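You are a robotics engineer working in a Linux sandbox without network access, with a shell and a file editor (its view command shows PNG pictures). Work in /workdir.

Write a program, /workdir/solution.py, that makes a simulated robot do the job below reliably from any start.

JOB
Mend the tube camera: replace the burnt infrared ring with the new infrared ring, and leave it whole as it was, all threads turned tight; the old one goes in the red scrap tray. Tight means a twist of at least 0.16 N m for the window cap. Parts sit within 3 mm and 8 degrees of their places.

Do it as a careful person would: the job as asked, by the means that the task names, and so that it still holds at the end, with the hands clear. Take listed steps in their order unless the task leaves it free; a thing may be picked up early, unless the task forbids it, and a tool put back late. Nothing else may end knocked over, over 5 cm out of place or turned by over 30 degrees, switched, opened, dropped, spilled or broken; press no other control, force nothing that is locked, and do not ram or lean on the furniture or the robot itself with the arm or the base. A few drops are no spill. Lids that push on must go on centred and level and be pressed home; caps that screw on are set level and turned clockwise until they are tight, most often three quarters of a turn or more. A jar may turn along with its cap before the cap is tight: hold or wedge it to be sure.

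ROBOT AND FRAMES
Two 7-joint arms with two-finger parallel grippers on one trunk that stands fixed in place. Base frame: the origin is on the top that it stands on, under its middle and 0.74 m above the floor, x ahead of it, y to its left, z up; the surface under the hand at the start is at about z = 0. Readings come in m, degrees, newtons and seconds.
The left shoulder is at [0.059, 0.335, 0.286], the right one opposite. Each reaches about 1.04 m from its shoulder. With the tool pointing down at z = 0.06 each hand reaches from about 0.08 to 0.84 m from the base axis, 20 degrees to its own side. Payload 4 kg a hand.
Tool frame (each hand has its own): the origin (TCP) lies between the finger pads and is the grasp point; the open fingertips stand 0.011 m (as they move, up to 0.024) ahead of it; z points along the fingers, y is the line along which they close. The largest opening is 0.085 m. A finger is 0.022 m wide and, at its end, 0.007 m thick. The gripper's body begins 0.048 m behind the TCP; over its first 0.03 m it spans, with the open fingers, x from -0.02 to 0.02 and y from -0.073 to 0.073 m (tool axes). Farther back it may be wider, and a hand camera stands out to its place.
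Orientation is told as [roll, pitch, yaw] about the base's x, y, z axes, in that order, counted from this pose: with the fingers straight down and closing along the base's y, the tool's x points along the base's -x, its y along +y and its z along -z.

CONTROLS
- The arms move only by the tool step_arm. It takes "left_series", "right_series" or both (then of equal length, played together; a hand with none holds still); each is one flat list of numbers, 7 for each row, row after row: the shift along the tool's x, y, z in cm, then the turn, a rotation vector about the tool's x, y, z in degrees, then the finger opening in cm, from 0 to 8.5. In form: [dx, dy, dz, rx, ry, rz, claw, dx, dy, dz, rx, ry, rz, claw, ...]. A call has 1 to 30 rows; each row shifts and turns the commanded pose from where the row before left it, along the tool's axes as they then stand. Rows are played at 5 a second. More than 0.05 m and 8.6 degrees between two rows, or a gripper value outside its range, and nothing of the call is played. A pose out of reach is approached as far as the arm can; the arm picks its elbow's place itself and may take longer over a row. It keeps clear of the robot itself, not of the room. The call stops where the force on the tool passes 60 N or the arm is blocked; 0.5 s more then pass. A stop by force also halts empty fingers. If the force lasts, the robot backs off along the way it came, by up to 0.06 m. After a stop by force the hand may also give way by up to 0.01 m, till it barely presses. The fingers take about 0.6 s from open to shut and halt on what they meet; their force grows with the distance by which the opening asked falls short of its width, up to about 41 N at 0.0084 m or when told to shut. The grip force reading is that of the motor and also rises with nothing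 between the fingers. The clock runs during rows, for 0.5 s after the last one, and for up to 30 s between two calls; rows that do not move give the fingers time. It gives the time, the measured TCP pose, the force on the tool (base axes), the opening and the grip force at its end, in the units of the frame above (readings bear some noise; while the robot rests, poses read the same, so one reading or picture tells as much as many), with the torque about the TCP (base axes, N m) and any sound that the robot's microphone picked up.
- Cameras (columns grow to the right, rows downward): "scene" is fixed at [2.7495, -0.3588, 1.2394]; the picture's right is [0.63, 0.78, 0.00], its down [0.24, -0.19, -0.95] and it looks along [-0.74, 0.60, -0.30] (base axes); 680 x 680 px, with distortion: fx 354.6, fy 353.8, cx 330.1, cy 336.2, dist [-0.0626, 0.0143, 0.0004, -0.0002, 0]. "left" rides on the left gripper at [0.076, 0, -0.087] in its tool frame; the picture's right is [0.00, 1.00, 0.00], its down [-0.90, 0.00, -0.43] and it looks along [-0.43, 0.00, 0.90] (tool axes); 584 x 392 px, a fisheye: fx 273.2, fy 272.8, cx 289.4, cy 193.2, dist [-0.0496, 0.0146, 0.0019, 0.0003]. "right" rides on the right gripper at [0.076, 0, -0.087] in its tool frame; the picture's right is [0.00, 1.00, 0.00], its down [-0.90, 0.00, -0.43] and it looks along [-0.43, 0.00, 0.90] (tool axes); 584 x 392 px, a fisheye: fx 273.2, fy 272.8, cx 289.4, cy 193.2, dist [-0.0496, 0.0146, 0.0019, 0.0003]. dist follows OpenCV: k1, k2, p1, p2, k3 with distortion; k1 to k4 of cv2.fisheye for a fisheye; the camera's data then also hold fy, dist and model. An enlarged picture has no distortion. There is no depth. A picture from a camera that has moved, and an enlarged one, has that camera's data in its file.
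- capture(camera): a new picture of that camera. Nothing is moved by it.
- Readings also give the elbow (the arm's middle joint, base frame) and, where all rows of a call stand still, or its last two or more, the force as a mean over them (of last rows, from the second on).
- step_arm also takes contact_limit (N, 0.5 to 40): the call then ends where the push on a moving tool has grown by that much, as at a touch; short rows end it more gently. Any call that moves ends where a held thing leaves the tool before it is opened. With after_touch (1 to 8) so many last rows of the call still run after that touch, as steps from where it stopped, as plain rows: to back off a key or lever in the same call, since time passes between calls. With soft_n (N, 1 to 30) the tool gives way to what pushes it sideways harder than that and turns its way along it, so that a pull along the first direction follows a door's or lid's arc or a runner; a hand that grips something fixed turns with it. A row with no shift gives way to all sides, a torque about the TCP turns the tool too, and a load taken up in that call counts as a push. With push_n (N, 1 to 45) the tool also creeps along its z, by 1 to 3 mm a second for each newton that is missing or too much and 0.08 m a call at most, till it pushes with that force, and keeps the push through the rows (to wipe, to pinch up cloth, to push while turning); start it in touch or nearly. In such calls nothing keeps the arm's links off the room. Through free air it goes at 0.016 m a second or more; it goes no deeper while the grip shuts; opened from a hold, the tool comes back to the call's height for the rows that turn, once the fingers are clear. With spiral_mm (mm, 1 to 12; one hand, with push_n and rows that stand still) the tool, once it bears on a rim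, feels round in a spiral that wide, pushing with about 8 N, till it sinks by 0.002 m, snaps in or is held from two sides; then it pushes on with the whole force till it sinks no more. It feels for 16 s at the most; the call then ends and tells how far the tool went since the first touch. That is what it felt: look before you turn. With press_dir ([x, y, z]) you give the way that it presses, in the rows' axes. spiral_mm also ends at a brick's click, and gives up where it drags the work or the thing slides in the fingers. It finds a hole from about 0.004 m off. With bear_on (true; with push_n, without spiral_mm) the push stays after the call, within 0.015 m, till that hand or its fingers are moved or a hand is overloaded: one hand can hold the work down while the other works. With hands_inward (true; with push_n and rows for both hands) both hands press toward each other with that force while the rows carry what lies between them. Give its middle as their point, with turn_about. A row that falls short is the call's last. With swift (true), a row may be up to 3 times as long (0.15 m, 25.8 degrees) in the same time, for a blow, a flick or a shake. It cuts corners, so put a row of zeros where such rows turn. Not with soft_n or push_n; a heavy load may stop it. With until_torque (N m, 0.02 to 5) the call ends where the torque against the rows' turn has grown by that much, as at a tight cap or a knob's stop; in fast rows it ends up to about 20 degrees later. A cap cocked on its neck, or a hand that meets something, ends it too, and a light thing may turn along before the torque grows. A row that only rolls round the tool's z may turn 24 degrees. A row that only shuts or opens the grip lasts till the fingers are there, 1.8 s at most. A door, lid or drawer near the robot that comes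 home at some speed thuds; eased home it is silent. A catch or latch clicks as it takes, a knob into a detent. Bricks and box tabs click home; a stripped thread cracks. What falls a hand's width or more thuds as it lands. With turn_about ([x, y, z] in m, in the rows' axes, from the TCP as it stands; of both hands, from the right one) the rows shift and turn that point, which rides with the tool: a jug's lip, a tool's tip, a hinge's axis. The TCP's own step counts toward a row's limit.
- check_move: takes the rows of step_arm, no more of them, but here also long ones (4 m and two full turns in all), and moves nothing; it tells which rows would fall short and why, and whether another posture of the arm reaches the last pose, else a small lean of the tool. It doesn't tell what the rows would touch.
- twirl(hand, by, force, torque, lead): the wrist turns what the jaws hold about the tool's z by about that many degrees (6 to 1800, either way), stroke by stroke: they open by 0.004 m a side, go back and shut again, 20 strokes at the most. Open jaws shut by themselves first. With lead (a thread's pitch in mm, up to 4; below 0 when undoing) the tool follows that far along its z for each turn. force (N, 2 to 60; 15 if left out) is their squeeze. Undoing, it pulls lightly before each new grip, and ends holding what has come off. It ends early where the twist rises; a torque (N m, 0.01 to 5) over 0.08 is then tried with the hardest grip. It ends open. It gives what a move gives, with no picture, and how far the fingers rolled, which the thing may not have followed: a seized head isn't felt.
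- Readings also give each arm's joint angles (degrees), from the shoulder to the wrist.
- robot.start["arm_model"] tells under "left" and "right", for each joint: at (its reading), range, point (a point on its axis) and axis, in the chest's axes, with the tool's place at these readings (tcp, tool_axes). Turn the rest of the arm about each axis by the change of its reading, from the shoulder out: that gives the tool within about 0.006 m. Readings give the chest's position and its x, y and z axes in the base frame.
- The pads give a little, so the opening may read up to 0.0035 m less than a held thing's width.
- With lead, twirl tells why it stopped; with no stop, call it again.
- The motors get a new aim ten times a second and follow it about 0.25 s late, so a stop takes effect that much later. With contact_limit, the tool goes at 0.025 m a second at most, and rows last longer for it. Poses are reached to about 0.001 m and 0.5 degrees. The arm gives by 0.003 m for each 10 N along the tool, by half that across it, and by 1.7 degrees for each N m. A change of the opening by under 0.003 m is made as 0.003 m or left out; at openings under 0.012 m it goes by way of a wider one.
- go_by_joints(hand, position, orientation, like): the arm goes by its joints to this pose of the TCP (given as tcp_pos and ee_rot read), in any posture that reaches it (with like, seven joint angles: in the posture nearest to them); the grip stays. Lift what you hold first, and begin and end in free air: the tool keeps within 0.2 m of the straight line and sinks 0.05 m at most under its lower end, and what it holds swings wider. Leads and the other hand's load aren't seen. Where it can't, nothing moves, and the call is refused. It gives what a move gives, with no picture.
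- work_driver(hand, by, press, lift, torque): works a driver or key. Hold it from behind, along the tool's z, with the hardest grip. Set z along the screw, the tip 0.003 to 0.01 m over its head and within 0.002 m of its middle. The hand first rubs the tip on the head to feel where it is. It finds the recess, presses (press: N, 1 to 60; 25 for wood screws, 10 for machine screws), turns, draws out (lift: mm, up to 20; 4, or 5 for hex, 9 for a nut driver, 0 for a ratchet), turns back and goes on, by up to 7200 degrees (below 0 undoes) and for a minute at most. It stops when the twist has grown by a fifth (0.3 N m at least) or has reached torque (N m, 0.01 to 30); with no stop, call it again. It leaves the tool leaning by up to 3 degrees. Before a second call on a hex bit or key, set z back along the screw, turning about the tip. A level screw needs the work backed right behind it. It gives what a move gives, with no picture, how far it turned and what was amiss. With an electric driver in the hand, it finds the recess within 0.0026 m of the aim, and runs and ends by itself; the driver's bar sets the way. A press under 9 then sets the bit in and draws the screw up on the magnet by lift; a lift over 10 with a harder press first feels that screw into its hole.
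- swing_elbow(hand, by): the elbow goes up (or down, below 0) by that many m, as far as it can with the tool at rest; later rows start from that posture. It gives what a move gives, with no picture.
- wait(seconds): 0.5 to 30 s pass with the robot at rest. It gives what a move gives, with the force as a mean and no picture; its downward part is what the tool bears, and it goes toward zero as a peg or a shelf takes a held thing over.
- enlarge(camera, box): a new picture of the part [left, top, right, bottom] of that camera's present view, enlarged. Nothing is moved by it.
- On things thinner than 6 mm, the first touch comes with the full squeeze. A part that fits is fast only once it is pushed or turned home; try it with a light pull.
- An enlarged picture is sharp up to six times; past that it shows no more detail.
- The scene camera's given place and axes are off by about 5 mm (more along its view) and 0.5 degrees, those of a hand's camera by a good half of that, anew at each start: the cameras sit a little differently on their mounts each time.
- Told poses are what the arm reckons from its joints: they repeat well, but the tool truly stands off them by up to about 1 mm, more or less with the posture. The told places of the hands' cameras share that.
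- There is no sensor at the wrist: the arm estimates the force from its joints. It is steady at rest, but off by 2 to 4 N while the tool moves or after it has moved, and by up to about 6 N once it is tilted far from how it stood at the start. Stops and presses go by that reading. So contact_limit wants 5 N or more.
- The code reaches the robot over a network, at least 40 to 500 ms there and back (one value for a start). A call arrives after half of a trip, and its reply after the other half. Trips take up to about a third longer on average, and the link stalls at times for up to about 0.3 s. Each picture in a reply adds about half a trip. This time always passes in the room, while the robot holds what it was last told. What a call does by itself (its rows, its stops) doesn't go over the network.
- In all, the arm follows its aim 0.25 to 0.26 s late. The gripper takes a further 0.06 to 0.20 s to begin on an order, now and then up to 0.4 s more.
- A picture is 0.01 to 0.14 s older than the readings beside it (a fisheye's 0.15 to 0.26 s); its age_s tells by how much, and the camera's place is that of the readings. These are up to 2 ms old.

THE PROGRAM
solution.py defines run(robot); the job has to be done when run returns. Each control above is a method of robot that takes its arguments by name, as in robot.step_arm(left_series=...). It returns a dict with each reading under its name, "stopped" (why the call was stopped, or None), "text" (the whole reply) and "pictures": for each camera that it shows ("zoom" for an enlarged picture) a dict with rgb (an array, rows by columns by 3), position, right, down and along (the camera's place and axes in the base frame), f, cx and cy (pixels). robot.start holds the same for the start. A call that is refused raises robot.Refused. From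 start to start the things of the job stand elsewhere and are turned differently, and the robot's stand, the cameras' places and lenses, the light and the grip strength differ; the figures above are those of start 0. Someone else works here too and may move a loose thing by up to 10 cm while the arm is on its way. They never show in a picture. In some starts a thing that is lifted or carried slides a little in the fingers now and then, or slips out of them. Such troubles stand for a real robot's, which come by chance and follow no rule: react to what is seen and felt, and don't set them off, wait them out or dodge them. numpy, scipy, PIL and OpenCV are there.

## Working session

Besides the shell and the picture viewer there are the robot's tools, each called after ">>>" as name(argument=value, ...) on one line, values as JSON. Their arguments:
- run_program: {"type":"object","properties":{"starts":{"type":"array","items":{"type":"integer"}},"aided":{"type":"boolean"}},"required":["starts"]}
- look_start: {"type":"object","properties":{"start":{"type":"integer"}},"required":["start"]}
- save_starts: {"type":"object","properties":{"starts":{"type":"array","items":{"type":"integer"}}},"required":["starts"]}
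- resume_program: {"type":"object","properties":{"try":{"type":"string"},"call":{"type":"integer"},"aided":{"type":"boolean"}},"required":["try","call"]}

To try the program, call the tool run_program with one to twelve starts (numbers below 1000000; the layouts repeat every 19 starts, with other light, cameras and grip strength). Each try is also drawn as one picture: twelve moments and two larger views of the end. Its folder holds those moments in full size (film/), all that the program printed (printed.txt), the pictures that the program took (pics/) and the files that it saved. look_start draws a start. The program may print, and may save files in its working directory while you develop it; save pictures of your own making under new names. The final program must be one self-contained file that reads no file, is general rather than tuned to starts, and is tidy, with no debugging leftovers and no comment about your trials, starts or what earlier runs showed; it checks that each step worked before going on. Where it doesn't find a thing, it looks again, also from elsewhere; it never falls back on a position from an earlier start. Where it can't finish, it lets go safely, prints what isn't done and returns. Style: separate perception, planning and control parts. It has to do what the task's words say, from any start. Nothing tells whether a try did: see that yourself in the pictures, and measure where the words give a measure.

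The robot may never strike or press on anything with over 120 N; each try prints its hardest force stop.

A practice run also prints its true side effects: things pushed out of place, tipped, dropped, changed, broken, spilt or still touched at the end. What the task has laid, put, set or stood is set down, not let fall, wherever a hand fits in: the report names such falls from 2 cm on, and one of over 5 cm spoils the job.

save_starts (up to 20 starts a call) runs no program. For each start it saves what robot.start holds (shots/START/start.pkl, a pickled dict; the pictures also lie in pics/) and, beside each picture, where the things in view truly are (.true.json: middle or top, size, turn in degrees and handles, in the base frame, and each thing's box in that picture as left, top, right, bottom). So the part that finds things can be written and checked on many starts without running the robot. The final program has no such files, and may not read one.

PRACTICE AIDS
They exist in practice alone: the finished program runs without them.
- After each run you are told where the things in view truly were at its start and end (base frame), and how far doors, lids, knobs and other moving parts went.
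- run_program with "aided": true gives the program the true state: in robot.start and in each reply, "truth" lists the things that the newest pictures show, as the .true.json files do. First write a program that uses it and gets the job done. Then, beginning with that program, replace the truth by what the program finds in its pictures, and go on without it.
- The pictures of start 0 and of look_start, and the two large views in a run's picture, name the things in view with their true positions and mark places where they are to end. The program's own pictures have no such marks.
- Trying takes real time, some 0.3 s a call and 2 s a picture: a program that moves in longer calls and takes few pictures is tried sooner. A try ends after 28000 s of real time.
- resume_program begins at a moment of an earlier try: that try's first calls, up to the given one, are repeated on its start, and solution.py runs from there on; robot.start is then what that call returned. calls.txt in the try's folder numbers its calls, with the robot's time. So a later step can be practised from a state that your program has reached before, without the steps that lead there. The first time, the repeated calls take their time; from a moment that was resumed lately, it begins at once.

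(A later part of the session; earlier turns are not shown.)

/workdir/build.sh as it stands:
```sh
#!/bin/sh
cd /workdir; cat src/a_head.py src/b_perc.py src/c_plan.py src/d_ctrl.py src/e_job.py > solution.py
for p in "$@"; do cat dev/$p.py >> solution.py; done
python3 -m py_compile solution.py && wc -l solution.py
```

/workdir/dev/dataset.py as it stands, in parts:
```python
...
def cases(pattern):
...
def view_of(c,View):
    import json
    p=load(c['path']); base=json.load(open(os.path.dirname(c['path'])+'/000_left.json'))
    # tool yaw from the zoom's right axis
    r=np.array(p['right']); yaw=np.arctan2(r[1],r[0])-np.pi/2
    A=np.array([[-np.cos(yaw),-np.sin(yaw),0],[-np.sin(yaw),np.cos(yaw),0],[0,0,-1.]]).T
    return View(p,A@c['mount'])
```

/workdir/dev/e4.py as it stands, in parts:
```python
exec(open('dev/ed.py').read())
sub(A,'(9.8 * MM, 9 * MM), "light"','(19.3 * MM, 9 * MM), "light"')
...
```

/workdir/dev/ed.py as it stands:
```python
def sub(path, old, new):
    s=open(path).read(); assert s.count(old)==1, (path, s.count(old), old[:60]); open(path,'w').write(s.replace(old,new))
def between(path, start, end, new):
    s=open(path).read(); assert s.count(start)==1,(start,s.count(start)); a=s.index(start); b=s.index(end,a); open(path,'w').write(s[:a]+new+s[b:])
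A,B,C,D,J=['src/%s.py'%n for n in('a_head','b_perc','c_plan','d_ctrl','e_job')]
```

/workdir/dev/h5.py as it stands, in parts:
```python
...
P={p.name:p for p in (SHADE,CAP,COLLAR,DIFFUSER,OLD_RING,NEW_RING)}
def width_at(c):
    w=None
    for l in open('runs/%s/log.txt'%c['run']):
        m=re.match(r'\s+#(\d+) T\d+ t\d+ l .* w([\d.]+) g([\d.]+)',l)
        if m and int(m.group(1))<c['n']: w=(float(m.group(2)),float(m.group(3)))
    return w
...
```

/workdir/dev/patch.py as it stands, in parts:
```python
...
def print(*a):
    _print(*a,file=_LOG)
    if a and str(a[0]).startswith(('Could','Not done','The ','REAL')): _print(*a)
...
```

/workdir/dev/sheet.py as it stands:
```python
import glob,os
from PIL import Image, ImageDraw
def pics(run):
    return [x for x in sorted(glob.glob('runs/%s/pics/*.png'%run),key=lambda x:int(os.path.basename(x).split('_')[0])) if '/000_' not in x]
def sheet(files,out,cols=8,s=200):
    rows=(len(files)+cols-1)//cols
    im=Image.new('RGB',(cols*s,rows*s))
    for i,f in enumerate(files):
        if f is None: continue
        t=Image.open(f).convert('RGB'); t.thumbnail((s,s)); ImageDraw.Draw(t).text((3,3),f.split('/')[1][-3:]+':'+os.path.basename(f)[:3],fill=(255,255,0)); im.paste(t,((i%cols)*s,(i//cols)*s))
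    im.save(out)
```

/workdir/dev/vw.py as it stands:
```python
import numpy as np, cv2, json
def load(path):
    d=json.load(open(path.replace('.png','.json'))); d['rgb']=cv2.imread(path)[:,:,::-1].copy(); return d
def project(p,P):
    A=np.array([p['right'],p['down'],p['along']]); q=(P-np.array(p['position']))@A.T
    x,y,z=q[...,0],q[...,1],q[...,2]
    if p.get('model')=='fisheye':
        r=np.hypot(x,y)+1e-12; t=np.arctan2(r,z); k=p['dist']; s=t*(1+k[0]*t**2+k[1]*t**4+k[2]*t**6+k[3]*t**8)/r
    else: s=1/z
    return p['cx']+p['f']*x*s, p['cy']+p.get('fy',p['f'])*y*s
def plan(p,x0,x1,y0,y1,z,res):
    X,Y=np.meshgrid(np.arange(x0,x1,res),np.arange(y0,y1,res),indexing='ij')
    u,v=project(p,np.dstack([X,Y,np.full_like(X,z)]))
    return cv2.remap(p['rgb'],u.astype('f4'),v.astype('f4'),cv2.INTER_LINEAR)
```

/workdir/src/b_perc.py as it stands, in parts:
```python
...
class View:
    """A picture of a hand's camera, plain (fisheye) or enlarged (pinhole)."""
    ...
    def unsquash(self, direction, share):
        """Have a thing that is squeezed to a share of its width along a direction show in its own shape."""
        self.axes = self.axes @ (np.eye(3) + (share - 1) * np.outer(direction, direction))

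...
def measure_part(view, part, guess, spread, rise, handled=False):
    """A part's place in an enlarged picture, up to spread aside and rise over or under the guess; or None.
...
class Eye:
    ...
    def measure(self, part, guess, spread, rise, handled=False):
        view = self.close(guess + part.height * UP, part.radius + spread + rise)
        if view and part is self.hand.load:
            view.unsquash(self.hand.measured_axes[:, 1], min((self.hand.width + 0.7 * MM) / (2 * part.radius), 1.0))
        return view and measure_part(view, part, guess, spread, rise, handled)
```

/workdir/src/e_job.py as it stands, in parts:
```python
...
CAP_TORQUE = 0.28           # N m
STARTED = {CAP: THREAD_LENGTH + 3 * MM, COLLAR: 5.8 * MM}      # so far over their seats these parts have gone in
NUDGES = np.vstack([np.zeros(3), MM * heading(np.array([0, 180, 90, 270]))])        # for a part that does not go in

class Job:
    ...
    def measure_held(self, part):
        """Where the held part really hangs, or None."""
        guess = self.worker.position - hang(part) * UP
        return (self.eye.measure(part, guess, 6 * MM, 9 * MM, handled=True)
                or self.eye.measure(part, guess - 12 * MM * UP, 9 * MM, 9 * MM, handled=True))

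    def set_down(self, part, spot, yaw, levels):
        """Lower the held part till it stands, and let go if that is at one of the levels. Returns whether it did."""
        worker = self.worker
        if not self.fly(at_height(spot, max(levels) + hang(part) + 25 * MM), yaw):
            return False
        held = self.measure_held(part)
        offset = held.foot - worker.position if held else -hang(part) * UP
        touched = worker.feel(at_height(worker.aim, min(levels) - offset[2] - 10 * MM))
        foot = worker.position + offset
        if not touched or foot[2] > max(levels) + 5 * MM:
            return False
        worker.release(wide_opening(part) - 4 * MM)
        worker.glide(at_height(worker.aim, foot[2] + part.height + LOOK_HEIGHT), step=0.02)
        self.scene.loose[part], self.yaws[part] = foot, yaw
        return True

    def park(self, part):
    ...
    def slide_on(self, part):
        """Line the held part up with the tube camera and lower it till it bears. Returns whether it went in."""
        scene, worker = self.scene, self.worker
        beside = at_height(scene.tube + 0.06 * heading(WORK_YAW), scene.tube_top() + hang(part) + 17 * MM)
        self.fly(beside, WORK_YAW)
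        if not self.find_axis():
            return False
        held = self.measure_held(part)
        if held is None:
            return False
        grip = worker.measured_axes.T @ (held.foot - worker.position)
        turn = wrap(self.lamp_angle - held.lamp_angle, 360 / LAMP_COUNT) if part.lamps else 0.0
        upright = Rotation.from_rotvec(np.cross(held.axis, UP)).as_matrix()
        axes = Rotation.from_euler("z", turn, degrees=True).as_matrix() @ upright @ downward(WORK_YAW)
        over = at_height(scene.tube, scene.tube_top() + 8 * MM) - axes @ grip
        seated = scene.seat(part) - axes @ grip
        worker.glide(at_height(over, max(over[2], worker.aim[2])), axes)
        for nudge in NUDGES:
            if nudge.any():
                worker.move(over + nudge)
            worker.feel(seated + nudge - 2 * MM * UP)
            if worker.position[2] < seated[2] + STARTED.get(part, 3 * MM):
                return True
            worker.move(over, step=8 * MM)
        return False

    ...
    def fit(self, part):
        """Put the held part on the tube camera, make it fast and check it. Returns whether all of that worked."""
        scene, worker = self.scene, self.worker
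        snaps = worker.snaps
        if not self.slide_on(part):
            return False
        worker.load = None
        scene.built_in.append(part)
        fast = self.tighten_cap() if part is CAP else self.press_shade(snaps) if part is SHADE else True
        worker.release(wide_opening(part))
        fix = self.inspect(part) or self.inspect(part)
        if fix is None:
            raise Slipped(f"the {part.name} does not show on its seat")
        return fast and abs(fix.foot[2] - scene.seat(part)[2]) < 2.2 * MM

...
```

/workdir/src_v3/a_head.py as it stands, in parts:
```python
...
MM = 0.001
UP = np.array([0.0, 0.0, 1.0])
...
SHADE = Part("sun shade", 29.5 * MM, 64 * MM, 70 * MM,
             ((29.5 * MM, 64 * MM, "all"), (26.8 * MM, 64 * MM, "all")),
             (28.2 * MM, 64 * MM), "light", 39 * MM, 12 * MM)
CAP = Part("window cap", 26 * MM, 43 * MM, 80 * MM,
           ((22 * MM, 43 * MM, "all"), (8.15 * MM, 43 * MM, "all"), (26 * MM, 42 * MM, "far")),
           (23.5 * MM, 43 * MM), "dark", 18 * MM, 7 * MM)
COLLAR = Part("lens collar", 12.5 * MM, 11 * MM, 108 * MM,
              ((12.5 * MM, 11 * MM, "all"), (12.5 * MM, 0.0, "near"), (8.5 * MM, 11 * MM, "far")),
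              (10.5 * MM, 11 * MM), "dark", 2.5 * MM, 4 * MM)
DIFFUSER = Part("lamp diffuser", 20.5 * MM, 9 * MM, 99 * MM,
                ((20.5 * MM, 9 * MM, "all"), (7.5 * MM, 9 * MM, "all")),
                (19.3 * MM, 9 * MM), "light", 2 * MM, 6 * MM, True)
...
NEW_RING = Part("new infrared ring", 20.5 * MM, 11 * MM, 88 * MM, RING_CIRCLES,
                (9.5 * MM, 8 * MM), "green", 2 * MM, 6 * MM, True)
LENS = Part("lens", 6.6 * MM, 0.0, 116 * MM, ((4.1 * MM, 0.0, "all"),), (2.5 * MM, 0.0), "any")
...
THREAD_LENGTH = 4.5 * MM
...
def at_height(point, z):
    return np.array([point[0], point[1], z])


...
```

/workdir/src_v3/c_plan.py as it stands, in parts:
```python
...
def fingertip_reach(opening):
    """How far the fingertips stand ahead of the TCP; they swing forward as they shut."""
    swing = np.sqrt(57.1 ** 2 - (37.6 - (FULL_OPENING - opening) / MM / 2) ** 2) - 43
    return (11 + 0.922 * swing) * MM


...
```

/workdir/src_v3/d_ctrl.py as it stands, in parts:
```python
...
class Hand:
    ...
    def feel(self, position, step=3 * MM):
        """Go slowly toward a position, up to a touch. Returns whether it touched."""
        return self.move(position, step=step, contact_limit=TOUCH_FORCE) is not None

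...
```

View /workdir/pics/v214.png

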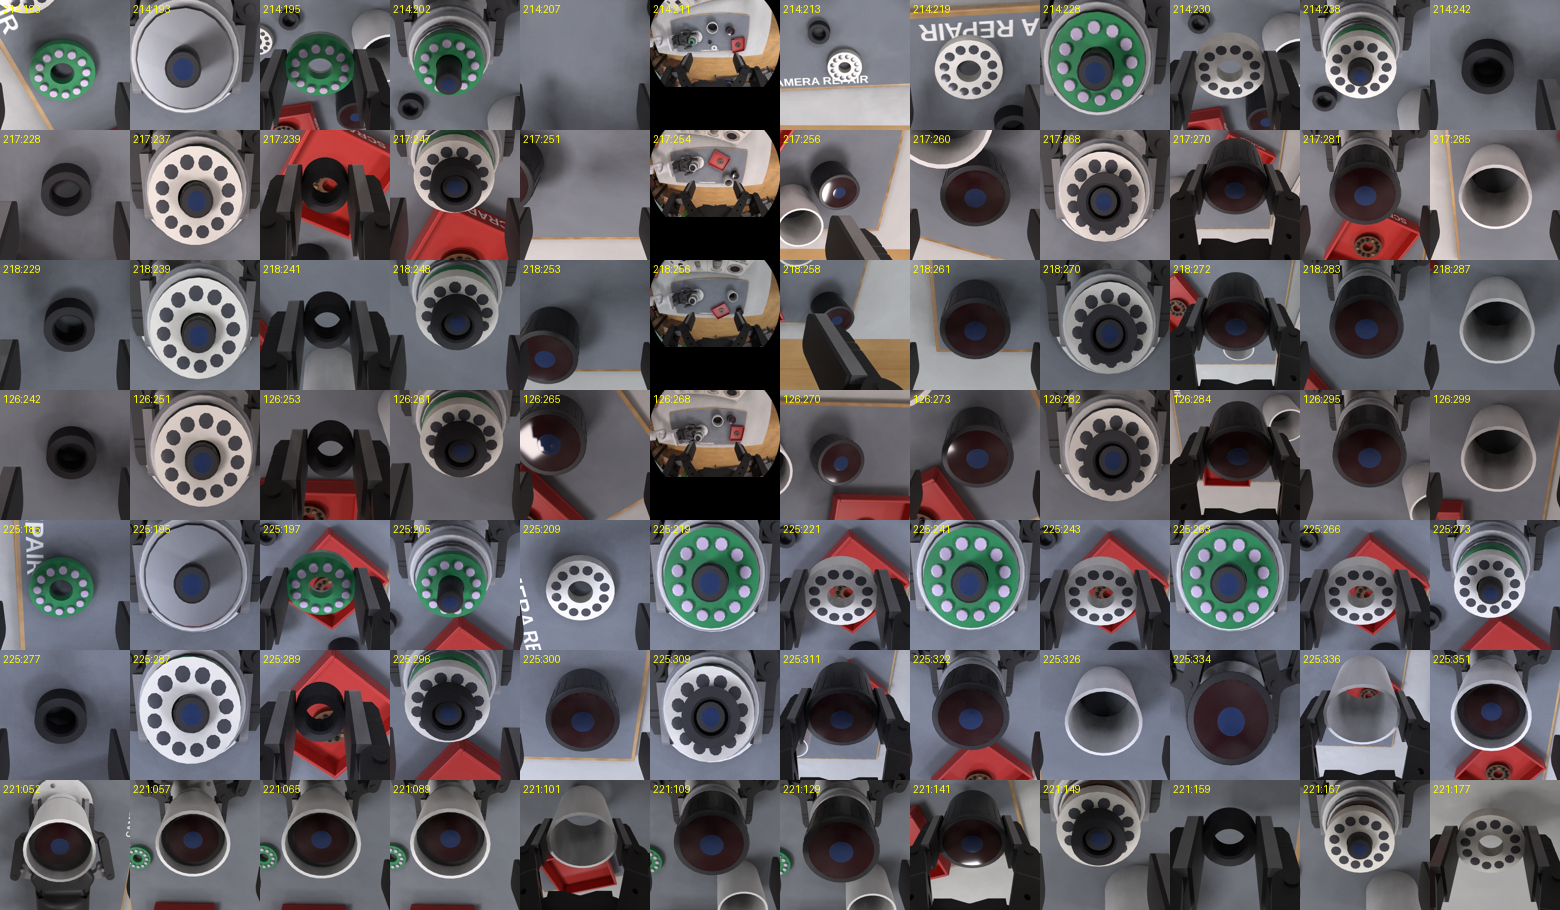

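```bash
cd /workdir && cp solution.py final_v1.py && ./build.sh patch
```

```text
1364 solution.py
```

>>> run_program(starts=[225,131,221], aided=true)

```text
start 225: the program ran to its end; ended at 671 s after 270 calls; force stops 0; side effects: none; picture: runs/027_start225/film.png
truly, at the start (base frame, m): tube camera middle [0.479, -0.064, 0.067], turned 134.0 degrees; new infrared ring middle [0.629, 0.068, 0.015], turned -125.0 degrees; window cap middle [0.479, -0.064, 0.111], turned 134.0 degrees; sun shade middle [0.479, -0.064, 0.111], turned 134.0 degrees; red scrap tray top [0.47, 0.084, 0.013], turned 140.0 degrees; red scrap tray middle [0.47, 0.084, 0.02], turned 140.0 degrees; tube camera leaflet middle [0.203, -0.036, 0.133], turned 93.0 degrees; grey job board middle [0.522, 0.001, 0.005], turned 89.0 degrees
truly, at the end (base frame, m): tube camera middle [0.48, -0.074, 0.067], turned 132.0 degrees; new infrared ring middle [0.479, -0.074, 0.103], turned -136.0 degrees; lamp diffuser middle [0.479, -0.073, 0.113], turned 132.0 degrees; lens collar middle [0.48, -0.073, 0.123], turned 133.0 degrees; window cap middle [0.48, -0.074, 0.111], turned -45.0 degrees; sun shade middle [0.48, -0.074, 0.111], turned 134.0 degrees; burnt infrared ring middle [0.479, 0.086, 0.019], turned -174.0 degrees; red scrap tray top [0.471, 0.088, 0.013], turned 140.0 degrees; grey job board middle [0.522, 0.003, 0.005], turned 89.0 degrees; red scrap tray middle [0.471, 0.088, 0.02], turned 140.0 degrees; tube camera leaflet middle [0.203, -0.036, 0.133], turned 93.0 degrees; orange t-shirt middle [0.189, -0.519, 0.046], its own corners (two of the hem, then the upper outer ends) [[0.145, -0.618, 0.002], [0.164, -0.585, 0.001], [0.229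, -0.616, 0.03], [0.214, -0.616, 0.004]], the middle of its top edge [0.21, -0.46, 0.078], 12% lying open
The tube camera is mended and the burnt ring lies in the scrap tray.
REAL 2835 s, calls 270

start 131: the program ran to its end; ended at 647 s after 269 calls; force stops 0; side effects: none; picture: runs/027_start131/film.png
truly, at the start (base frame, m): tube camera middle [0.455, -0.156, 0.067], turned 49.0 degrees; new infrared ring middle [0.639, 0.078, 0.015], turned 158.0 degrees; window cap middle [0.455, -0.156, 0.111], turned 49.0 degrees; sun shade middle [0.455, -0.156, 0.111], turned 49.0 degrees; red scrap tray top [0.497, 0.031, 0.013], turned 93.0 degrees; red scrap tray middle [0.497, 0.031, 0.02], turned 93.0 degrees; tube camera leaflet middle [0.233, -0.033, 0.133], turned 100.0 degrees; grey job board middle [0.53, -0.128, 0.005], turned 88.0 degrees
truly, at the end (base frame, m): tube camera middle [0.459, -0.162, 0.067], turned 51.0 degrees; new infrared ring middle [0.458, -0.162, 0.103], turned 172.0 degrees; lamp diffuser middle [0.458, -0.162, 0.113], turned 51.0 degrees; lens collar middle [0.459, -0.162, 0.123], turned 49.0 degrees; window cap middle [0.459, -0.162, 0.111], turned -124.0 degrees; sun shade middle [0.459, -0.162, 0.111], turned 48.0 degrees; burnt infrared ring middle [0.496, 0.031, 0.019], turned 10.0 degrees; red scrap tray top [0.497, 0.032, 0.013], turned 92.0 degrees; grey job board middle [0.53, -0.127, 0.005], turned 87.0 degrees; tube camera leaflet middle [0.233, -0.033, 0.133], turned 100.0 degrees; red scrap tray middle [0.497, 0.032, 0.02], turned 92.0 degrees; orange t-shirt middle [0.189, -0.619, 0.046], its own corners (two of the hem, then the upper outer ends) [[0.145, -0.718, 0.002], [0.165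, -0.685, 0.001], [0.229, -0.715, 0.03], [0.214, -0.716, 0.004]], the middle of its top edge [0.211, -0.56, 0.078], 12% lying open
The tube camera is mended and the burnt ring lies in the scrap tray.
REAL 2381 s, calls 269

start 221: the program ran to its end; ended at 722 s after 294 calls; force stops 0; side effects: none; picture: runs/027_start221/film.png
truly, at the start (base frame, m): tube camera middle [0.584, -0.064, 0.067], turned 84.0 degrees; new infrared ring middle [0.648, 0.058, 0.015], turned -61.0 degrees; window cap middle [0.584, -0.064, 0.111], turned 84.0 degrees; sun shade middle [0.584, -0.064, 0.111], turned 84.0 degrees; red scrap tray top [0.576, 0.209, 0.013], turned 89.0 degrees; red scrap tray middle [0.576, 0.209, 0.02], turned 89.0 degrees; tube camera leaflet middle [0.218, 0.005, 0.133], turned 80.0 degrees; grey job board middle [0.542, -0.018, 0.005], turned 89.0 degrees
truly, at the end (base frame, m): tube camera middle [0.586, -0.061, 0.067], turned 79.0 degrees; new infrared ring middle [0.587, -0.062, 0.103], turned -65.0 degrees; lamp diffuser middle [0.586, -0.061, 0.113], turned 86.0 degrees; lens collar middle [0.587, -0.061, 0.123], turned 77.0 degrees; window cap middle [0.586, -0.061, 0.111], turned 150.0 degrees; sun shade middle [0.586, -0.061, 0.111], turned 77.0 degrees; burnt infrared ring middle [0.576, 0.209, 0.019], turned 41.0 degrees; red scrap tray top [0.576, 0.21, 0.013], turned 89.0 degrees; grey job board middle [0.542, -0.017, 0.005], turned 89.0 degrees; red scrap tray middle [0.576, 0.21, 0.02], turned 89.0 degrees; tube camera leaflet middle [0.218, 0.005, 0.133], turned 80.0 degrees
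The tube camera is mended and the burnt ring lies in the scrap tray.
REAL 2951 s, calls 294
```

```bash
cd /workdir && cp final_v1.py solution.py && python3 dev/stats.py 'runs/027_*' | grep -v "^("; awk '/^> install lamp diffuser/,/^> install lens collar/' runs/027_start225/log.txt | cut -c1-200; echo; awk '/^> remove window cap/,/^> park window cap/' runs/027_start221/log.txt | cut -c1-330
```

```text
SLID 027_start131 88 window cap [  0.9  -1.9 -10.3] tilt 1.0 err [-1.3  0.9  0.4] 0.82
start131 settle_tube | tw-940 | tw-180!it has come | find_slipped lens collar | search lens collar | tw860 | tw219!the twist a | push25*
start221 carry_tube | settle_tube | tw-780 | tw-350!it has come | ring:2:True | collar:2:True | tw850 | tw322!the twist a | push25* | carry_tube
start225 settle_tube | tw-780 | tw-350!it has come | tw860 | tw193!the twist a | push25 | push35*
> install lamp diffuser
> pick_up lamp diffuser
> best_yaw lamp diffuser [ 0.6023 -0.0242  0.0092] 80.0
< best_yaw 80.0
   #172 T1457 t399 l step n4  p[ 0.6022 -0.0252  0.1561] r[ 0.1 -0.1 79.9] F[ 0.9 -1.3 -0.5] Tz0.35 w56.7 g0.1 j7 60  
   #173 T1474 t404 l step n19 {'contact_limit': 6.0} p[ 0.6024 -0.0241  0.064 ] r[-0.1 -0.3 80. ] F[ 1.2 -0.3  0.1] Tz0.40 w56.7 g0.0 j7 58  
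  #175 MEAS lamp diffuser guess [ 0.6023 -0.0242  0.0092] -> [ 0.6017 -0.0231  0.0092] lean [0. 0.] sup 1.00 lamp 3.9 true [ 0.602 -0.024  0.009] yaw 124.0 tilt 0 ERR [-0.3  0.9  0.2] ARGS 0.012 0.006
> grasp lamp diffuser [ 0.6017 -0.0231  0.0092]
   #176 T1486 t407 l step n1  p[ 0.6018 -0.0235  0.0641] r[-0.1 -0.3 80. ] F[1.5 0.7 0. ] Tz0.43 w56.7 g0.0 j7 58  
   #177 T1504 t411 l step n16 {'contact_limit': 6.0} p[ 0.6027 -0.0232  0.0289] r[-0.1 -0.2 80. ] F[ 0.3 -1.   0.1] Tz0.20 w56.7 g0.4 j7 58 STOP stopped in row 1 
   #178 T1509 t412 l step n1  p[ 0.6009 -0.0233  0.033 ] r[-0.1 -0.3 80. ] F[ 1.3 -0.6 -0.9] Tz0.13 w56.7 g0.1 j7 58  
   #179 T1517 t414 l step n3  p[ 0.601  -0.0233  0.0328] r[-0.1 -0.3 80. ] F[ 1.3 -0.7 -0.8] Tz0.13 w39.7 g18.6 j7 58  
< grasp True
   #180 T1523 t415 l step n2  p[ 0.6013 -0.0235  0.0479] r[-0.1 -0.3 80. ] F[ 2.1  0.  -2.1] Tz0.00 w39.7 g19.2 j7 58  
> fit lamp diffuser
> slide_on lamp diffuser
   #181 T1532 t417 l step n3  p[ 0.6013 -0.0231  0.1657] r[-0.1 -0.3 80. ] F[ 1.7 -0.5 -0.4] Tz0.19 w39.7 g18.7 j7 60  
   #182 T1541 t419 l step n4  p[ 0.4792 -0.0062  0.1663] r[-0.1  0.5 90.1] F[ 1.7 -0.6 -1.4] Tz0.22 w39.7 g18.6 j7 42  
  #184 MEAS lens guess [ 0.4792 -0.0674  0.1254] -> [ 0.4792 -0.0678  0.1254] lean [0. 0.] sup 1.00 lamp 0.0 true [ 0.48  -0.068  0.125] yaw 133.0 tilt 0 ERR [-0.8  0.2  0.4] ARGS 0.008 0 False
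  #186 MEAS lamp diffuser guess [ 0.4791 -0.0066  0.1416] -> [ 0.4787 -0.007   0.1425] lean [0. 0.] sup 0.89 lamp 14.1 true [ 0.479 -0.007  0.142] yaw 134.0 tilt 0 ERR [-0.3  0.   0.5] ARGS 0.006 0.00
   #187 T1569 t425 l step n2  p[ 0.4795 -0.0671  0.1675] r[ 0.3  0.1 90.5] F[ 1.1 -1.5 -1.6] Tz0.15 w39.7 g18.5 j7 38  
   #188 T1586 t428 l step n13 {'contact_limit': 6.0} p[ 0.4794 -0.0671  0.1318] r[ 0.3  0.1 90.5] F[ 0.7 -0.6  0.1] Tz0.29 w39.7 g18.5 j7 38 STOP stopped in row 1 
< slide_on True
   #189 T1594 t430 l step n3  p[ 0.4795 -0.0671  0.1318] r[ 0.3  0.1 90.5] F[0.6 0.  0.3] Tz0.30 w57.3 g0.0 j7 38  
   #190 T1599 t431 l step n1  p[ 0.4793 -0.0669  0.1568] r[ 0.2  0.1 90.5] F[ 1.4 -0.8 -2.3] Tz0.09 w57.3 g0.0 j7 38  
   #191 T1604 t432 l step n1  p[ 0.479  -0.0668  0.1699] r[-0.1 -0.3 90. ] F[ 1.7  0.2 -1.5] Tz0.02 w57.3 g0.0 j7 38  
  #193 MEAS lamp diffuser guess [ 0.4792 -0.0678  0.1114] -> [ 0.4794 -0.0676  0.1082] lean [0. 0.] sup 0.88 lamp 14.7 true [ 0.479 -0.068  0.108] yaw 135.0 tilt 0 ERR [0.4 0.4 0.2] ARGS 0.008 0.008 F
< fit True
> install lens collar

> remove window cap
> take_off window cap
   #83 T412 t147 l step n2  p[0.5123 0.0838 0.16  ] r[ 0.  -0.1 70. ] F[ 0.5 -1.3 -1.4] Tz-0.18 w70.7 g0.0 j7 79  
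   #84 T419 t149 l step n4  p[ 0.5609 -0.0343  0.1766] r[ 0.   0.1 90.1] F[ 0.5 -0.3  0.1] Tz0.07 w68.1 g0.0 j7 54  
  #86 MEAS window cap guess [ 0.5608 -0.034   0.092 ] -> [ 0.5605 -0.0342  0.0889] lean [0. 0.] sup 1.00 lamp 0.0 true [ 0.56  -0.035  0.089] yaw 83.0 tilt 0 ERR [ 0.5  0.8 -0.1] ARGS 0.008 0.008 False
> grasp window cap [ 0.5605 -0.0342  0.0889]
   #87 T433 t152 l step n1  p[ 0.5605 -0.0341  0.1768] r[-0.1  0.3 89.9] F[ 1.1 -0.3  0.5] Tz-0.02 w68.1 g0.1 j7 54  
   #88 T449 t156 l step n17 {'contact_limit': 6.0} p[ 0.5603 -0.0342  0.1276] r[ 0.   0.3 89.9] F[-0.3  0.   1.1] Tz0.05 w68.1 g0.0 j7 55  
   #89 T457 t158 l step n3  p[ 0.5607 -0.0341  0.128 ] r[-0.1  0.3 89.9] F[-0.5 -0.4  1.3] Tz0.07 w51.5 g32.9 j7 55  
< grasp True
> unscrew_cap 0.5
   #90 T714 t221 l twir n0 {'by': -1080, 'lead': -1.5, 'force': 30, 'torque': 0.5} p[ 0.5606 -0.034   0.1324] r[  0.3  -0.1 -30.1] F[-0.6 -1.3 -1.2] Tz-0.07 w64.5 g0.1 j7 -167  ['fingers rolled: -780.0']
   #91 T851 t256 l twir n0 {'by': -1080, 'lead': -1.5, 'force': 30, 'torque': 0.5} p[ 0.5599 -0.0342  0.1395] r[ -0.3   0.2 -39.9] F[ 0.2 -0.7 -1.4] Tz-0.16 w51.5 g41.5 j7 -160 STOP it has come off its thread and is still held ['fingers rolled: -350.0']
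   #92 T858 t257 l step n3  p[ 0.5599 -0.0342  0.1396] r[ -0.4   0.2 -39.9] F[ 0.2 -0.5 -1.4] Tz-0.16 w51.5 g41.7 j7 -160  
   #93 T869 t260 l step n8 {'contact_limit': 12.0} p[ 0.5604 -0.0334  0.1764] r[ -0.3   0.1 -39.9] F[ 0.1 -0.7 -1.9] Tz-0.36 w51.5 g41.1 j7 -161  
> park window cap
```

```bash
cd /workdir && sed -n '172,232p' runs/026_start225/calls.txt | awk '{printf "%s:%s:%s ", $1, $2, substr($4,1,4)}'; cat > dev/h6.py <<'EOF'
import sys,re; sys.path.insert(0,'dev')
import numpy as np
exec(''.join(open('src/%s.py'%n).read() for n in('a_head','b_perc')))
from vw import load
np.set_printoptions(precision=4, suppress=True, linewidth=200)
d='runs/026_start225/pics/'
for n,part,z,rise in ((195,LENS,.125,0),(197,NEW_RING,None,9),(205,NEW_RING,.097,8),(219,LENS,.125,0),(221,DIFFUSER,None,9),(241,LENS,.125,0),(243,DIFFUSER,None,9),(263,LENS,.125,0),(266,DIFFUSER,None,9),(273,DIFFUSER,.108,8)):
    p=load(d+'%03d_zoom.png'%n); v=View(p)
    if z is None:
        tcp=v.eye+np.array([0,0.076,-0.087]); guess=tcp-np.array([0,0,0.0245])
    else: guess=np.array([0.48,-0.075,z])
    f=measure_part(v,part,guess,8*MM,rise*MM,z is None)
    print(n,part.name,'eye',v.eye,f and (f.foot,np.degrees(f.axis[:2]).round(1),round(f.support,2),round(f.lamp_angle,1)), (f.foot-tcp)*1000 if z is None and f else '')
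EOF
ls runs/026_start225/pics | grep -E "^(19|2[0-7])" | grep png | tr '\n' ' '; python3 dev/h6.py
```

```text
172:403.3:step 173:407.9:step 174:409.3:wait 175:409.6:enla 176:410.9:step 177:415.0:step 178:416.2:step 179:418.0:step 180:419.3:step 181:421.4:step 182:423.2:step 183:424.5:wait 184:424.9:enla 185:426.4:wait 186:426.7:enla 187:429.3:step 188:433.1:step 189:434.6:step 190:436.4:step 191:439.0:step 192:440.4:step 193:441.5:step 194:443.6:step 195:444.8:step 196:445.8:step 197:448.7:step 198:450.2:step 199:451.2:step 200:454.2:step 201:455.6:step 202:456.7:step 203:458.0:step 204:459.4:wait 205:459.7:enla 206:461.2:wait 207:461.6:enla 208:463.2:step 209:466.8:step 210:468.4:step 211:470.2:step 212:472.1:step 213:473.4:step 214:474.4:step 215:476.5:step 216:478.5:step 217:479.5:step 218:481.4:step 219:482.4:step 220:483.5:step 221:486.3:step 222:487.7:step 223:488.8:step 224:490.2:step 225:491.6:wait 226:491.9:enla 227:493.4:wait 228:493.8:enla 229:495.6:step 230:499.5:step 231:501.1:step 232:502.2:step 195_zoom.png 197_zoom.png 205_zoom.png 209_zoom.png 219_zoom.png 221_zoom.png 241_zoom.png 243_zoom.png 263_zoom.png 266_zoom.png 273_zoom.png 277_zoom.png 195 lens eye [ 0.4795 -0.0807  0.2519] (array([ 0.4819, -0.0681,  0.125 ]), array([0., 0.]), np.float64(1.0), 0.0) 
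197 new infrared ring eye [ 0.4795 -0.0807  0.2519] (array([ 0.4822, -0.006 ,  0.1447]), array([0., 0.]), np.float64(0.87), np.float64(-14.5)) [  2.6626  -1.3443 -20.222 ]
205 new infrared ring eye [ 0.4793 -0.1423  0.2572] (array([ 0.4818, -0.0679,  0.1001]), array([0., 0.]), np.float64(0.83), np.float64(13.8)) 
219 lens eye [ 0.48   -0.0814  0.2526] (array([ 0.4821, -0.0696,  0.125 ]), array([0., 0.]), np.float64(1.0), 0.0) 
221 lamp diffuser eye [ 0.48   -0.0815  0.2526] (array([ 0.4826, -0.0065,  0.1496]), array([0., 0.]), np.float64(0.83), np.float64(14.2)) [  2.5718  -1.0153 -15.9615]
241 lens eye [ 0.4793 -0.0856  0.2521] (array([ 0.4823, -0.0713,  0.125 ]), array([0., 0.]), np.float64(1.0), 0.0) 
243 lamp diffuser eye [ 0.4793 -0.0856  0.2521] (array([ 0.4818, -0.01  ,  0.1501]), array([0., 0.]), np.float64(0.86), np.float64(-14.9)) [  2.5308  -0.3507 -15.0079]
263 lens eye [ 0.4792 -0.0858  0.2528] (array([ 0.4824, -0.0727,  0.125 ]), array([0., 0.]), np.float64(1.0), 0.0) 
266 lamp diffuser eye [ 0.4791 -0.0859  0.2528] (array([ 0.4823, -0.01  ,  0.1493]), array([0., 0.]), np.float64(0.84), np.float64(14.5)) [  3.2155  -0.106  -16.5165]
273 lamp diffuser eye [ 0.4795 -0.1473  0.2571] (array([ 0.4832, -0.0733,  0.1108]), array([0., 0.]), np.float64(0.86), np.float64(11.2)) 
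```

```bash
cd /workdir && python3 - <<'EOF'
exec(open('dev/sheet.py').read())
import sys; sys.path.insert(0,'dev')
from dataset import cases
ref=[c['path'] for c in cases('runs/027_start225') if c['n']==186]+[c['path'] for c in cases('runs/023_start46') if c['n']==184]
d='runs/026_start225/pics/'
sheet([d+'221_zoom.png',d+'266_zoom.png']+ref,'pics/v225.png',4,380)
EOF
awk '/^> install lamp diffuser/,/^> install lens collar/' runs/023_start46/log.txt | cut -c1-190 | tail -22
```

```text
   #176 T1595 t416 l step n1  p[0.4405 0.2286 0.0328] r[ 0.   0.  90.1] F[-1.1 -2.   1.1] Tz-0.14 w56.8 g0.0 j7 57  
   #177 T1602 t418 l step n3  p[0.4407 0.2284 0.0331] r[ 0.1 -0.1 90.1] F[-0.3 -1.9  0.5] Tz-0.09 w39.6 g25.3 j7 57  
< grasp True
   #178 T1606 t420 l step n2  p[0.4402 0.2283 0.0483] r[ 0.1  0.  90.1] F[-0.1 -0.7 -0.3] Tz-0.03 w39.6 g25.5 j7 58  
> fit lamp diffuser
> slide_on lamp diffuser
   #179 T1611 t421 l step n3  p[0.4397 0.2283 0.1659] r[ 0.2  0.  90.2] F[-0.6 -1.4 -0.1] Tz-0.11 w39.6 g25.3 j7 64  
   #180 T1620 t423 l step n6  p[0.499  0.0021 0.1659] r[-0.3  0.  90.2] F[-1.3 -2.   0.3] Tz-0.13 w39.6 g23.9 j7 42  
  #182 MEAS lens guess [ 0.4989 -0.0573  0.125 ] -> [ 0.4982 -0.0587  0.125 ] lean [0. 0.] sup 1.00 lamp 0.0 true [ 0.498 -0.059  0.125] yaw 101.0 tilt 0 ERR [ 0.2  0.3 -0. ] ARGS 0.008 0 Fa
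  #184 MEAS lamp diffuser guess [0.4986 0.0026 0.1422] -> [0.4989 0.0022 0.1476] lean [0. 0.] sup 0.79 lamp -14.3 true [0.499 0.002 0.147] yaw 105.0 tilt 0 ERR [-0.1  0.2  0.6] ARGS 0.006 0.
   #185 T1640 t428 l step n2  p[ 0.4981 -0.0585  0.1659] r[-0.1 -0.1 87.1] F[-1.5  0.5  1.4] Tz-0.05 w39.6 g24.0 j7 41  
   #186 T1656 t432 l step n14 {'contact_limit': 6.0} p[ 0.4987 -0.0588  0.1296] r[ 0.  -0.1 86.6] F[-0.3 -1.4  0.1] Tz-0.04 w39.6 g24.6 j7 41 STOP stopped in row 1 
   #187 T1662 t434 l step n3  p[ 0.4982 -0.0589  0.151 ] r[ 0.   0.  86.6] F[-0.3 -0.9  0.1] Tz-0.15 w39.6 g24.4 j7 41  
   #188 T1666 t434 l step n1  p[ 0.4998 -0.0583  0.1514] r[ 0.   0.  86.6] F[ 0.2 -0.9 -0.5] Tz-0.16 w39.6 g24.9 j7 42  
   #189 T1678 t437 l step n9 {'contact_limit': 6.0} p[ 0.499  -0.0586  0.1295] r[ 0.   0.  86.6] F[-1.5 -2.7  1.7] Tz-0.05 w39.6 g24.8 j7 41 STOP stopped in row 9 
< slide_on True
   #190 T1685 t439 l step n3  p[ 0.4998 -0.0582  0.1296] r[ 0.   0.  86.6] F[ 0.  -0.9  0.4] Tz-0.03 w57.5 g0.0 j7 41  
   #191 T1689 t440 l step n1  p[ 0.4994 -0.0582  0.1564] r[ 0.   0.  86.6] F[ 1.2 -1.7 -0.6] Tz-0.07 w57.5 g0.1 j7 42  
   #192 T1693 t441 l step n1  p[ 0.4981 -0.0587  0.17  ] r[ 0.  -0.1 90. ] F[-1.1 -1.8  0.9] Tz-0.12 w57.5 g0.1 j7 39  
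  #194 MEAS lamp diffuser guess [ 0.4982 -0.0587  0.111 ] -> [ 0.4988 -0.059   0.108 ] lean [0. 0.] sup 0.88 lamp 11.0 true [ 0.498 -0.059  0.108] yaw 101.0 tilt 0 ERR [ 0.8  0.  -0. ] ARGS 
< fit True
> install lens collar
```

View /workdir/pics/v225.png

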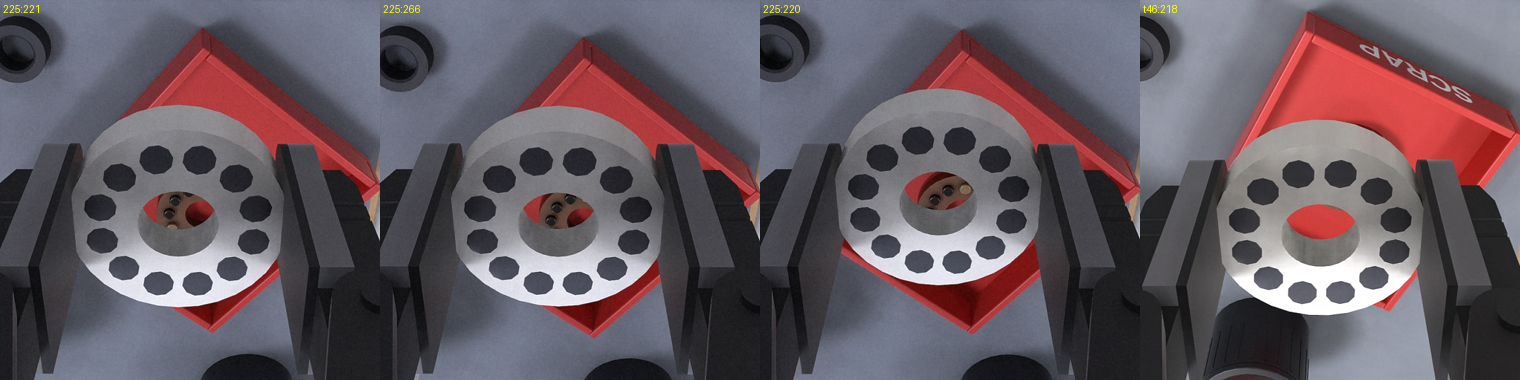

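```bash
cd /workdir && cp -r src src_v4 && python3 - <<'EOF'
exec(open('dev/ed.py').read())
sub(J,'''STARTED = {CAP: THREAD_LENGTH + 3 * MM, COLLAR: 5.8 * MM}      # so far over their seats these parts have gone in
''','''# So far over its seat a part has gone in, and cannot miss that seat any more.
STARTED = {NEW_RING: 10 * MM, DIFFUSER: 10 * MM, COLLAR: 5.8 * MM, CAP: THREAD_LENGTH + 3 * MM, SHADE: 3 * MM}
''')
sub(J,'''STARTED.get(part, 3 * MM)''','''STARTED[part]''')
sub(J,'''self.eye.measure(part, guess - 12 * MM * UP, 9 * MM, 9 * MM, handled=True))''','''self.eye.measure(part, guess, 13 * MM, 15 * MM, handled=True))''')
sub(J,'''        touched = worker.feel(at_height(worker.aim, min(levels) - offset[2] - 10 * MM))
''','''        offset[2] = min(offset[2], -fingertip_reach(worker.width))      # the fingertips may touch down first
        touched = worker.feel(at_height(worker.aim, min(levels) - offset[2] - 10 * MM))
''')
sub(J,'''        if not self.slide_on(part):
            return False
''','''        if not self.slide_on(part):
            self.park(part)         # for a fresh grip
            return False
''')
EOF
cat > dev/h7.py <<'EOF'
exec(open('dev/h5.py').read().split('def one(c)')[0])
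OFFS=[(0,0,0),(0,0,11),(0,0,-11),(0,9,0),(0,-9,0),(0,7,7),(0,-7,-7)]
def one(c):
    part=P[c['name']]; w,g=width_at(c)
    r=np.array(load(c['path'])['right']); r[2]=0; r/=np.linalg.norm(r)
    v=view_of(c,View)
    v.unsquash(r,min((w+0.7)/2000/part.radius,1))
    side=np.cross(UP,r); out=[]
    for o in OFFS:
        guess=c['true']+(o[1]*side+o[2]*UP)*MM
        f=measure_part(v,part,guess,6*MM,9*MM,True); k=1
        if f is None: f=measure_part(v,part,guess,13*MM,15*MM,True); k=2
        out.append(None if f is None else (k,(f.foot-c['true'])*1000,f.support,np.degrees(np.linalg.norm(f.axis[:2]))))
    return c,out
from multiprocessing import Pool
cs=[c for c in cases('runs/02[37]_*') if c['name'] in P and c['args'] and c['args'][2] and c['true'] is not None and width_at(c)[1]>1]
bad={}; n={}
for c,out in Pool(2).map(one,cs):
    for o,r in zip(OFFS,out):
        n[c['name']]=n.get(c['name'],0)+1
        if r is None or np.abs(r[1]).max()>2.6: bad.setdefault((c['name'],o),[]).append(r and (r[0],r[1].round(1).tolist(),round(float(r[2]),2),round(float(r[3]))))
print(n)
for k,v in sorted(bad.items()): print(k,len(v),v[:3])
EOF
time python3 dev/h7.py
```

```text
{'sun shade': 210, 'window cap': 217, 'lens collar': 203, 'lamp diffuser': 210, 'burnt infrared ring': 105, 'new infrared ring': 105}
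('burnt infrared ring', (0, -9, 0)) 1 [(1, [5.7, -2.3, -5.2], 0.53, 5)]
('burnt infrared ring', (0, 9, 0)) 4 [(1, [-0.6, -0.4, -5.7], 0.55, 0), (1, [-0.6, 0.4, -4.8], 0.53, 0), (1, [0.1, -1.1, -4.0], 0.54, 0)]
('lamp diffuser', (0, 9, 0)) 3 [(1, [0.1, -0.8, -7.8], 0.55, 0), (1, [0.9, -3.4, 3.0], 0.5, 7), (1, [0.3, -3.1, 3.1], 0.55, 7)]
('lens collar', (0, -9, 0)) 2 [(1, [-1.8, -2.4, -5.8], 0.65, 2), (1, [-0.4, 2.3, -6.0], 0.59, 3)]
('lens collar', (0, 9, 0)) 3 [(1, [0.6, 0.0, -10.8], 0.51, 2), (1, [-0.2, -8.9, 11.2], 0.52, 7), (1, [2.1, -1.0, -6.1], 0.51, 0)]
('new infrared ring', (0, -9, 0)) 1 [(1, [-2.5, 7.3, -9.3], 0.53, 7)]
('new infrared ring', (0, 9, 0)) 2 [(1, [-0.2, -1.3, -4.7], 0.51, 0), (1, [0.8, -5.9, 7.0], 0.51, 0)]
('sun shade', (0, -9, 0)) 10 [(1, [-0.7, 8.1, -6.9], 0.54, 0), (1, [1.9, 2.9, -1.7], 0.54, 3), (1, [0.1, 7.6, -7.9], 0.52, 0)]
('sun shade', (0, 0, -11)) 6 [(1, [1.1, 4.9, -2.6], 0.6, 2), (1, [0.5, 7.2, -7.5], 0.53, 0), (1, [-5.3, 1.8, -1.5], 0.58, 4)]
('sun shade', (0, 0, 11)) 1 [(1, [-0.7, -4.2, 2.5], 0.57, 2)]
('sun shade', (0, 9, 0)) 15 [(1, [-1.6, -3.2, 3.7], 0.56, 2), (1, [1.0, -2.5, 3.1], 0.54, 3), (1, [-1.3, -3.6, 3.7], 0.55, 2)]
('window cap', (0, -7, -7)) 1 [(1, [0.2, -0.7, 2.7], 0.82, 0)]
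('window cap', (0, 0, -11)) 1 [(1, [0.2, -0.7, 2.7], 0.82, 0)]
('window cap', (0, 0, 0)) 1 [(1, [0.2, -0.7, 2.7], 0.82, 0)]
('window cap', (0, 0, 11)) 1 [(1, [0.2, -0.7, 2.7], 0.82, 0)]
('window cap', (0, 7, 7)) 1 [(1, [0.2, -0.7, 2.7], 0.82, 0)]
('window cap', (0, 9, 0)) 15 [(1, [-0.9, -8.5, 8.7], 0.53, 2), (1, [0.4, -1.2, 3.4], 0.63, 4), (1, [-0.3, -2.0, 3.3], 0.63, 3)]
real	2m50.849s
user	5m36.124s
sys	0m0.484s
```

```bash
cd /workdir && python3 - <<'EOF'
exec(open('dev/ed.py').read())
sub(J,'''        return (self.eye.measure(part, guess, 6 * MM, 9 * MM, handled=True)
                or self.eye.measure(part, guess, 13 * MM, 15 * MM, handled=True))
''','''        fix = self.eye.measure(part, guess, 6 * MM, 9 * MM, handled=True)
        if fix and fix.support > 0.7:
            return fix
        return self.eye.measure(part, guess, 13 * MM, 15 * MM, handled=True)
''')
EOF
sed -i 's/if f is None: f=measure_part(v,part,guess,13/if f is None or f.support<=0.7: f=measure_part(v,part,guess,13/' dev/h7.py && python3 dev/h7.py | cut -c1-200
cat > dev/x1.py <<'EOF'
# every part fails to go on once, to exercise the fresh grip
_slide=Job.slide_on; _failed=set()
def _once(self,part):
    if part in _failed: return _slide(self,part)
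    _failed.add(part); keep=STARTED[part]; STARTED[part]=-1.0
    global NUDGES
    n=NUDGES; NUDGES=n[:1]
    try: return _slide(self,part)
    finally: STARTED[part]=keep; NUDGES=n
Job.slide_on=_once
EOF
./build.sh patch x1
```

```text
{'sun shade': 210, 'window cap': 217, 'lens collar': 203, 'lamp diffuser': 210, 'burnt infrared ring': 105, 'new infrared ring': 105}
('window cap', (0, -7, -7)) 1 [(1, [0.2, -0.7, 2.7], 0.82, 0)]
('window cap', (0, 0, -11)) 1 [(1, [0.2, -0.7, 2.7], 0.82, 0)]
('window cap', (0, 0, 0)) 1 [(1, [0.2, -0.7, 2.7], 0.82, 0)]
('window cap', (0, 0, 11)) 1 [(1, [0.2, -0.7, 2.7], 0.82, 0)]
('window cap', (0, 7, 7)) 1 [(1, [0.2, -0.7, 2.7], 0.82, 0)]
('window cap', (0, 9, 0)) 1 [(1, [0.2, -0.7, 2.7], 0.82, 0)]
1379 solution.py
```

>>> run_program(starts=[225,223,215], aided=true)

```text
start 225: the program ran to its end; ended at 924 s after 411 calls; force stops 0; side effects: none; picture: runs/028_start225/film.png
truly, at the start (base frame, m): tube camera middle [0.479, -0.064, 0.067], turned 134.0 degrees; new infrared ring middle [0.629, 0.068, 0.015], turned -125.0 degrees; window cap middle [0.479, -0.064, 0.111], turned 134.0 degrees; sun shade middle [0.479, -0.064, 0.111], turned 134.0 degrees; red scrap tray top [0.47, 0.084, 0.013], turned 140.0 degrees; red scrap tray middle [0.47, 0.084, 0.02], turned 140.0 degrees; tube camera leaflet middle [0.203, -0.036, 0.133], turned 93.0 degrees; grey job board middle [0.522, 0.001, 0.005], turned 89.0 degrees
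truly, at the end (base frame, m): tube camera middle [0.481, -0.081, 0.067], turned 126.0 degrees; new infrared ring middle [0.48, -0.081, 0.103], turned -143.0 degrees; lamp diffuser middle [0.481, -0.081, 0.113], turned 131.0 degrees; lens collar middle [0.481, -0.081, 0.123], turned 121.0 degrees; window cap middle [0.481, -0.081, 0.111], turned -57.0 degrees; sun shade middle [0.481, -0.081, 0.111], turned 134.0 degrees; burnt infrared ring middle [0.47, 0.096, 0.019], turned 145.0 degrees; red scrap tray top [0.469, 0.087, 0.013], turned 140.0 degrees; grey job board middle [0.521, 0.004, 0.005], turned 88.0 degrees; red scrap tray middle [0.469, 0.087, 0.02], turned 140.0 degrees; tube camera leaflet middle [0.203, -0.036, 0.133], turned 93.0 degrees; orange t-shirt middle [0.189, -0.519, 0.046], its own corners (two of the hem, then the upper outer ends) [[0.145, -0.618, 0.002], [0.164, -0.585, 0.001], [0.229, -0.616, 0.03], [0.214, -0.616, 0.004]], the middle of its top edge [0.21, -0.46, 0.078], 12% lying open
The tube camera is mended and the burnt ring lies in the scrap tray.
REAL 4423 s, calls 411

start 223: the program ran to its end; ended at 924 s after 426 calls; force stops 0; side effects: none; picture: runs/028_start223/film.png
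truly, at the start (base frame, m): tube camera middle [0.605, -0.136, 0.067], turned 107.0 degrees; new infrared ring middle [0.623, -0.034, 0.015], turned -166.0 degrees; window cap middle [0.605, -0.136, 0.111], turned 107.0 degrees; sun shade middle [0.605, -0.136, 0.111], turned 107.0 degrees; red scrap tray top [0.509, -0.011, 0.013], turned 109.0 degrees; red scrap tray middle [0.509, -0.011, 0.02], turned 109.0 degrees; grey job board middle [0.532, -0.13, 0.005], turned 92.0 degrees; tube camera leaflet middle [0.215, -0.028, 0.133], turned 94.0 degrees
truly, at the end (base frame, m): tube camera middle [0.609, -0.14, 0.067], turned 102.0 degrees; new infrared ring middle [0.61, -0.14, 0.103], turned -107.0 degrees; lamp diffuser middle [0.609, -0.14, 0.113], turned 100.0 degrees; lens collar middle [0.609, -0.14, 0.123], turned 103.0 degrees; window cap middle [0.609, -0.14, 0.111], turned -78.0 degrees; sun shade middle [0.609, -0.14, 0.111], turned 101.0 degrees; burnt infrared ring middle [0.51, -0.01, 0.019], turned 165.0 degrees; red scrap tray top [0.509, -0.009, 0.013], turned 108.0 degrees; grey job board middle [0.532, -0.128, 0.005], turned 92.0 degrees; red scrap tray middle [0.509, -0.009, 0.02], turned 108.0 degrees; tube camera leaflet middle [0.215, -0.028, 0.133], turned 94.0 degrees
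The tube camera is mended and the burnt ring lies in the scrap tray.
REAL 4547 s, calls 426

start 215: the program ran to its end; ended at 992 s after 399 calls; force stops 0; side effects: none; picture: runs/028_start215/film.png
truly, at the start (base frame, m): tube camera middle [0.463, 0.05, 0.067], turned 107.0 degrees; new infrared ring middle [0.563, 0.079, 0.015], turned 145.0 degrees; window cap middle [0.463, 0.05, 0.111], turned 107.0 degrees; sun shade middle [0.463, 0.05, 0.111], turned 107.0 degrees; red scrap tray top [0.583, 0.195, 0.013], turned -106.0 degrees; tube camera leaflet middle [0.211, 0.021, 0.133], turned 79.0 degrees; red scrap tray middle [0.583, 0.195, 0.02], turned -106.0 degrees; grey job board middle [0.507, -0.026, 0.005], turned 89.0 degrees
truly, at the end (base frame, m): tube camera middle [0.466, 0.033, 0.067], turned 102.0 degrees; new infrared ring middle [0.466, 0.033, 0.103], turned -16.0 degrees; lamp diffuser middle [0.466, 0.033, 0.113], turned 105.0 degrees; lens collar middle [0.466, 0.033, 0.123], turned 103.0 degrees; window cap middle [0.466, 0.033, 0.111], turned -77.0 degrees; sun shade middle [0.466, 0.033, 0.111], turned 101.0 degrees; burnt infrared ring middle [0.583, 0.198, 0.019], turned 45.0 degrees; red scrap tray top [0.583, 0.198, 0.013], turned -106.0 degrees; grey job board middle [0.507, -0.023, 0.005], turned 89.0 degrees; tube camera leaflet middle [0.211, 0.021, 0.133], turned 79.0 degrees; red scrap tray middle [0.583, 0.198, 0.02], turned -106.0 degrees
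The tube camera is mended and the burnt ring lies in the scrap tray.
REAL 4725 s, calls 399
```

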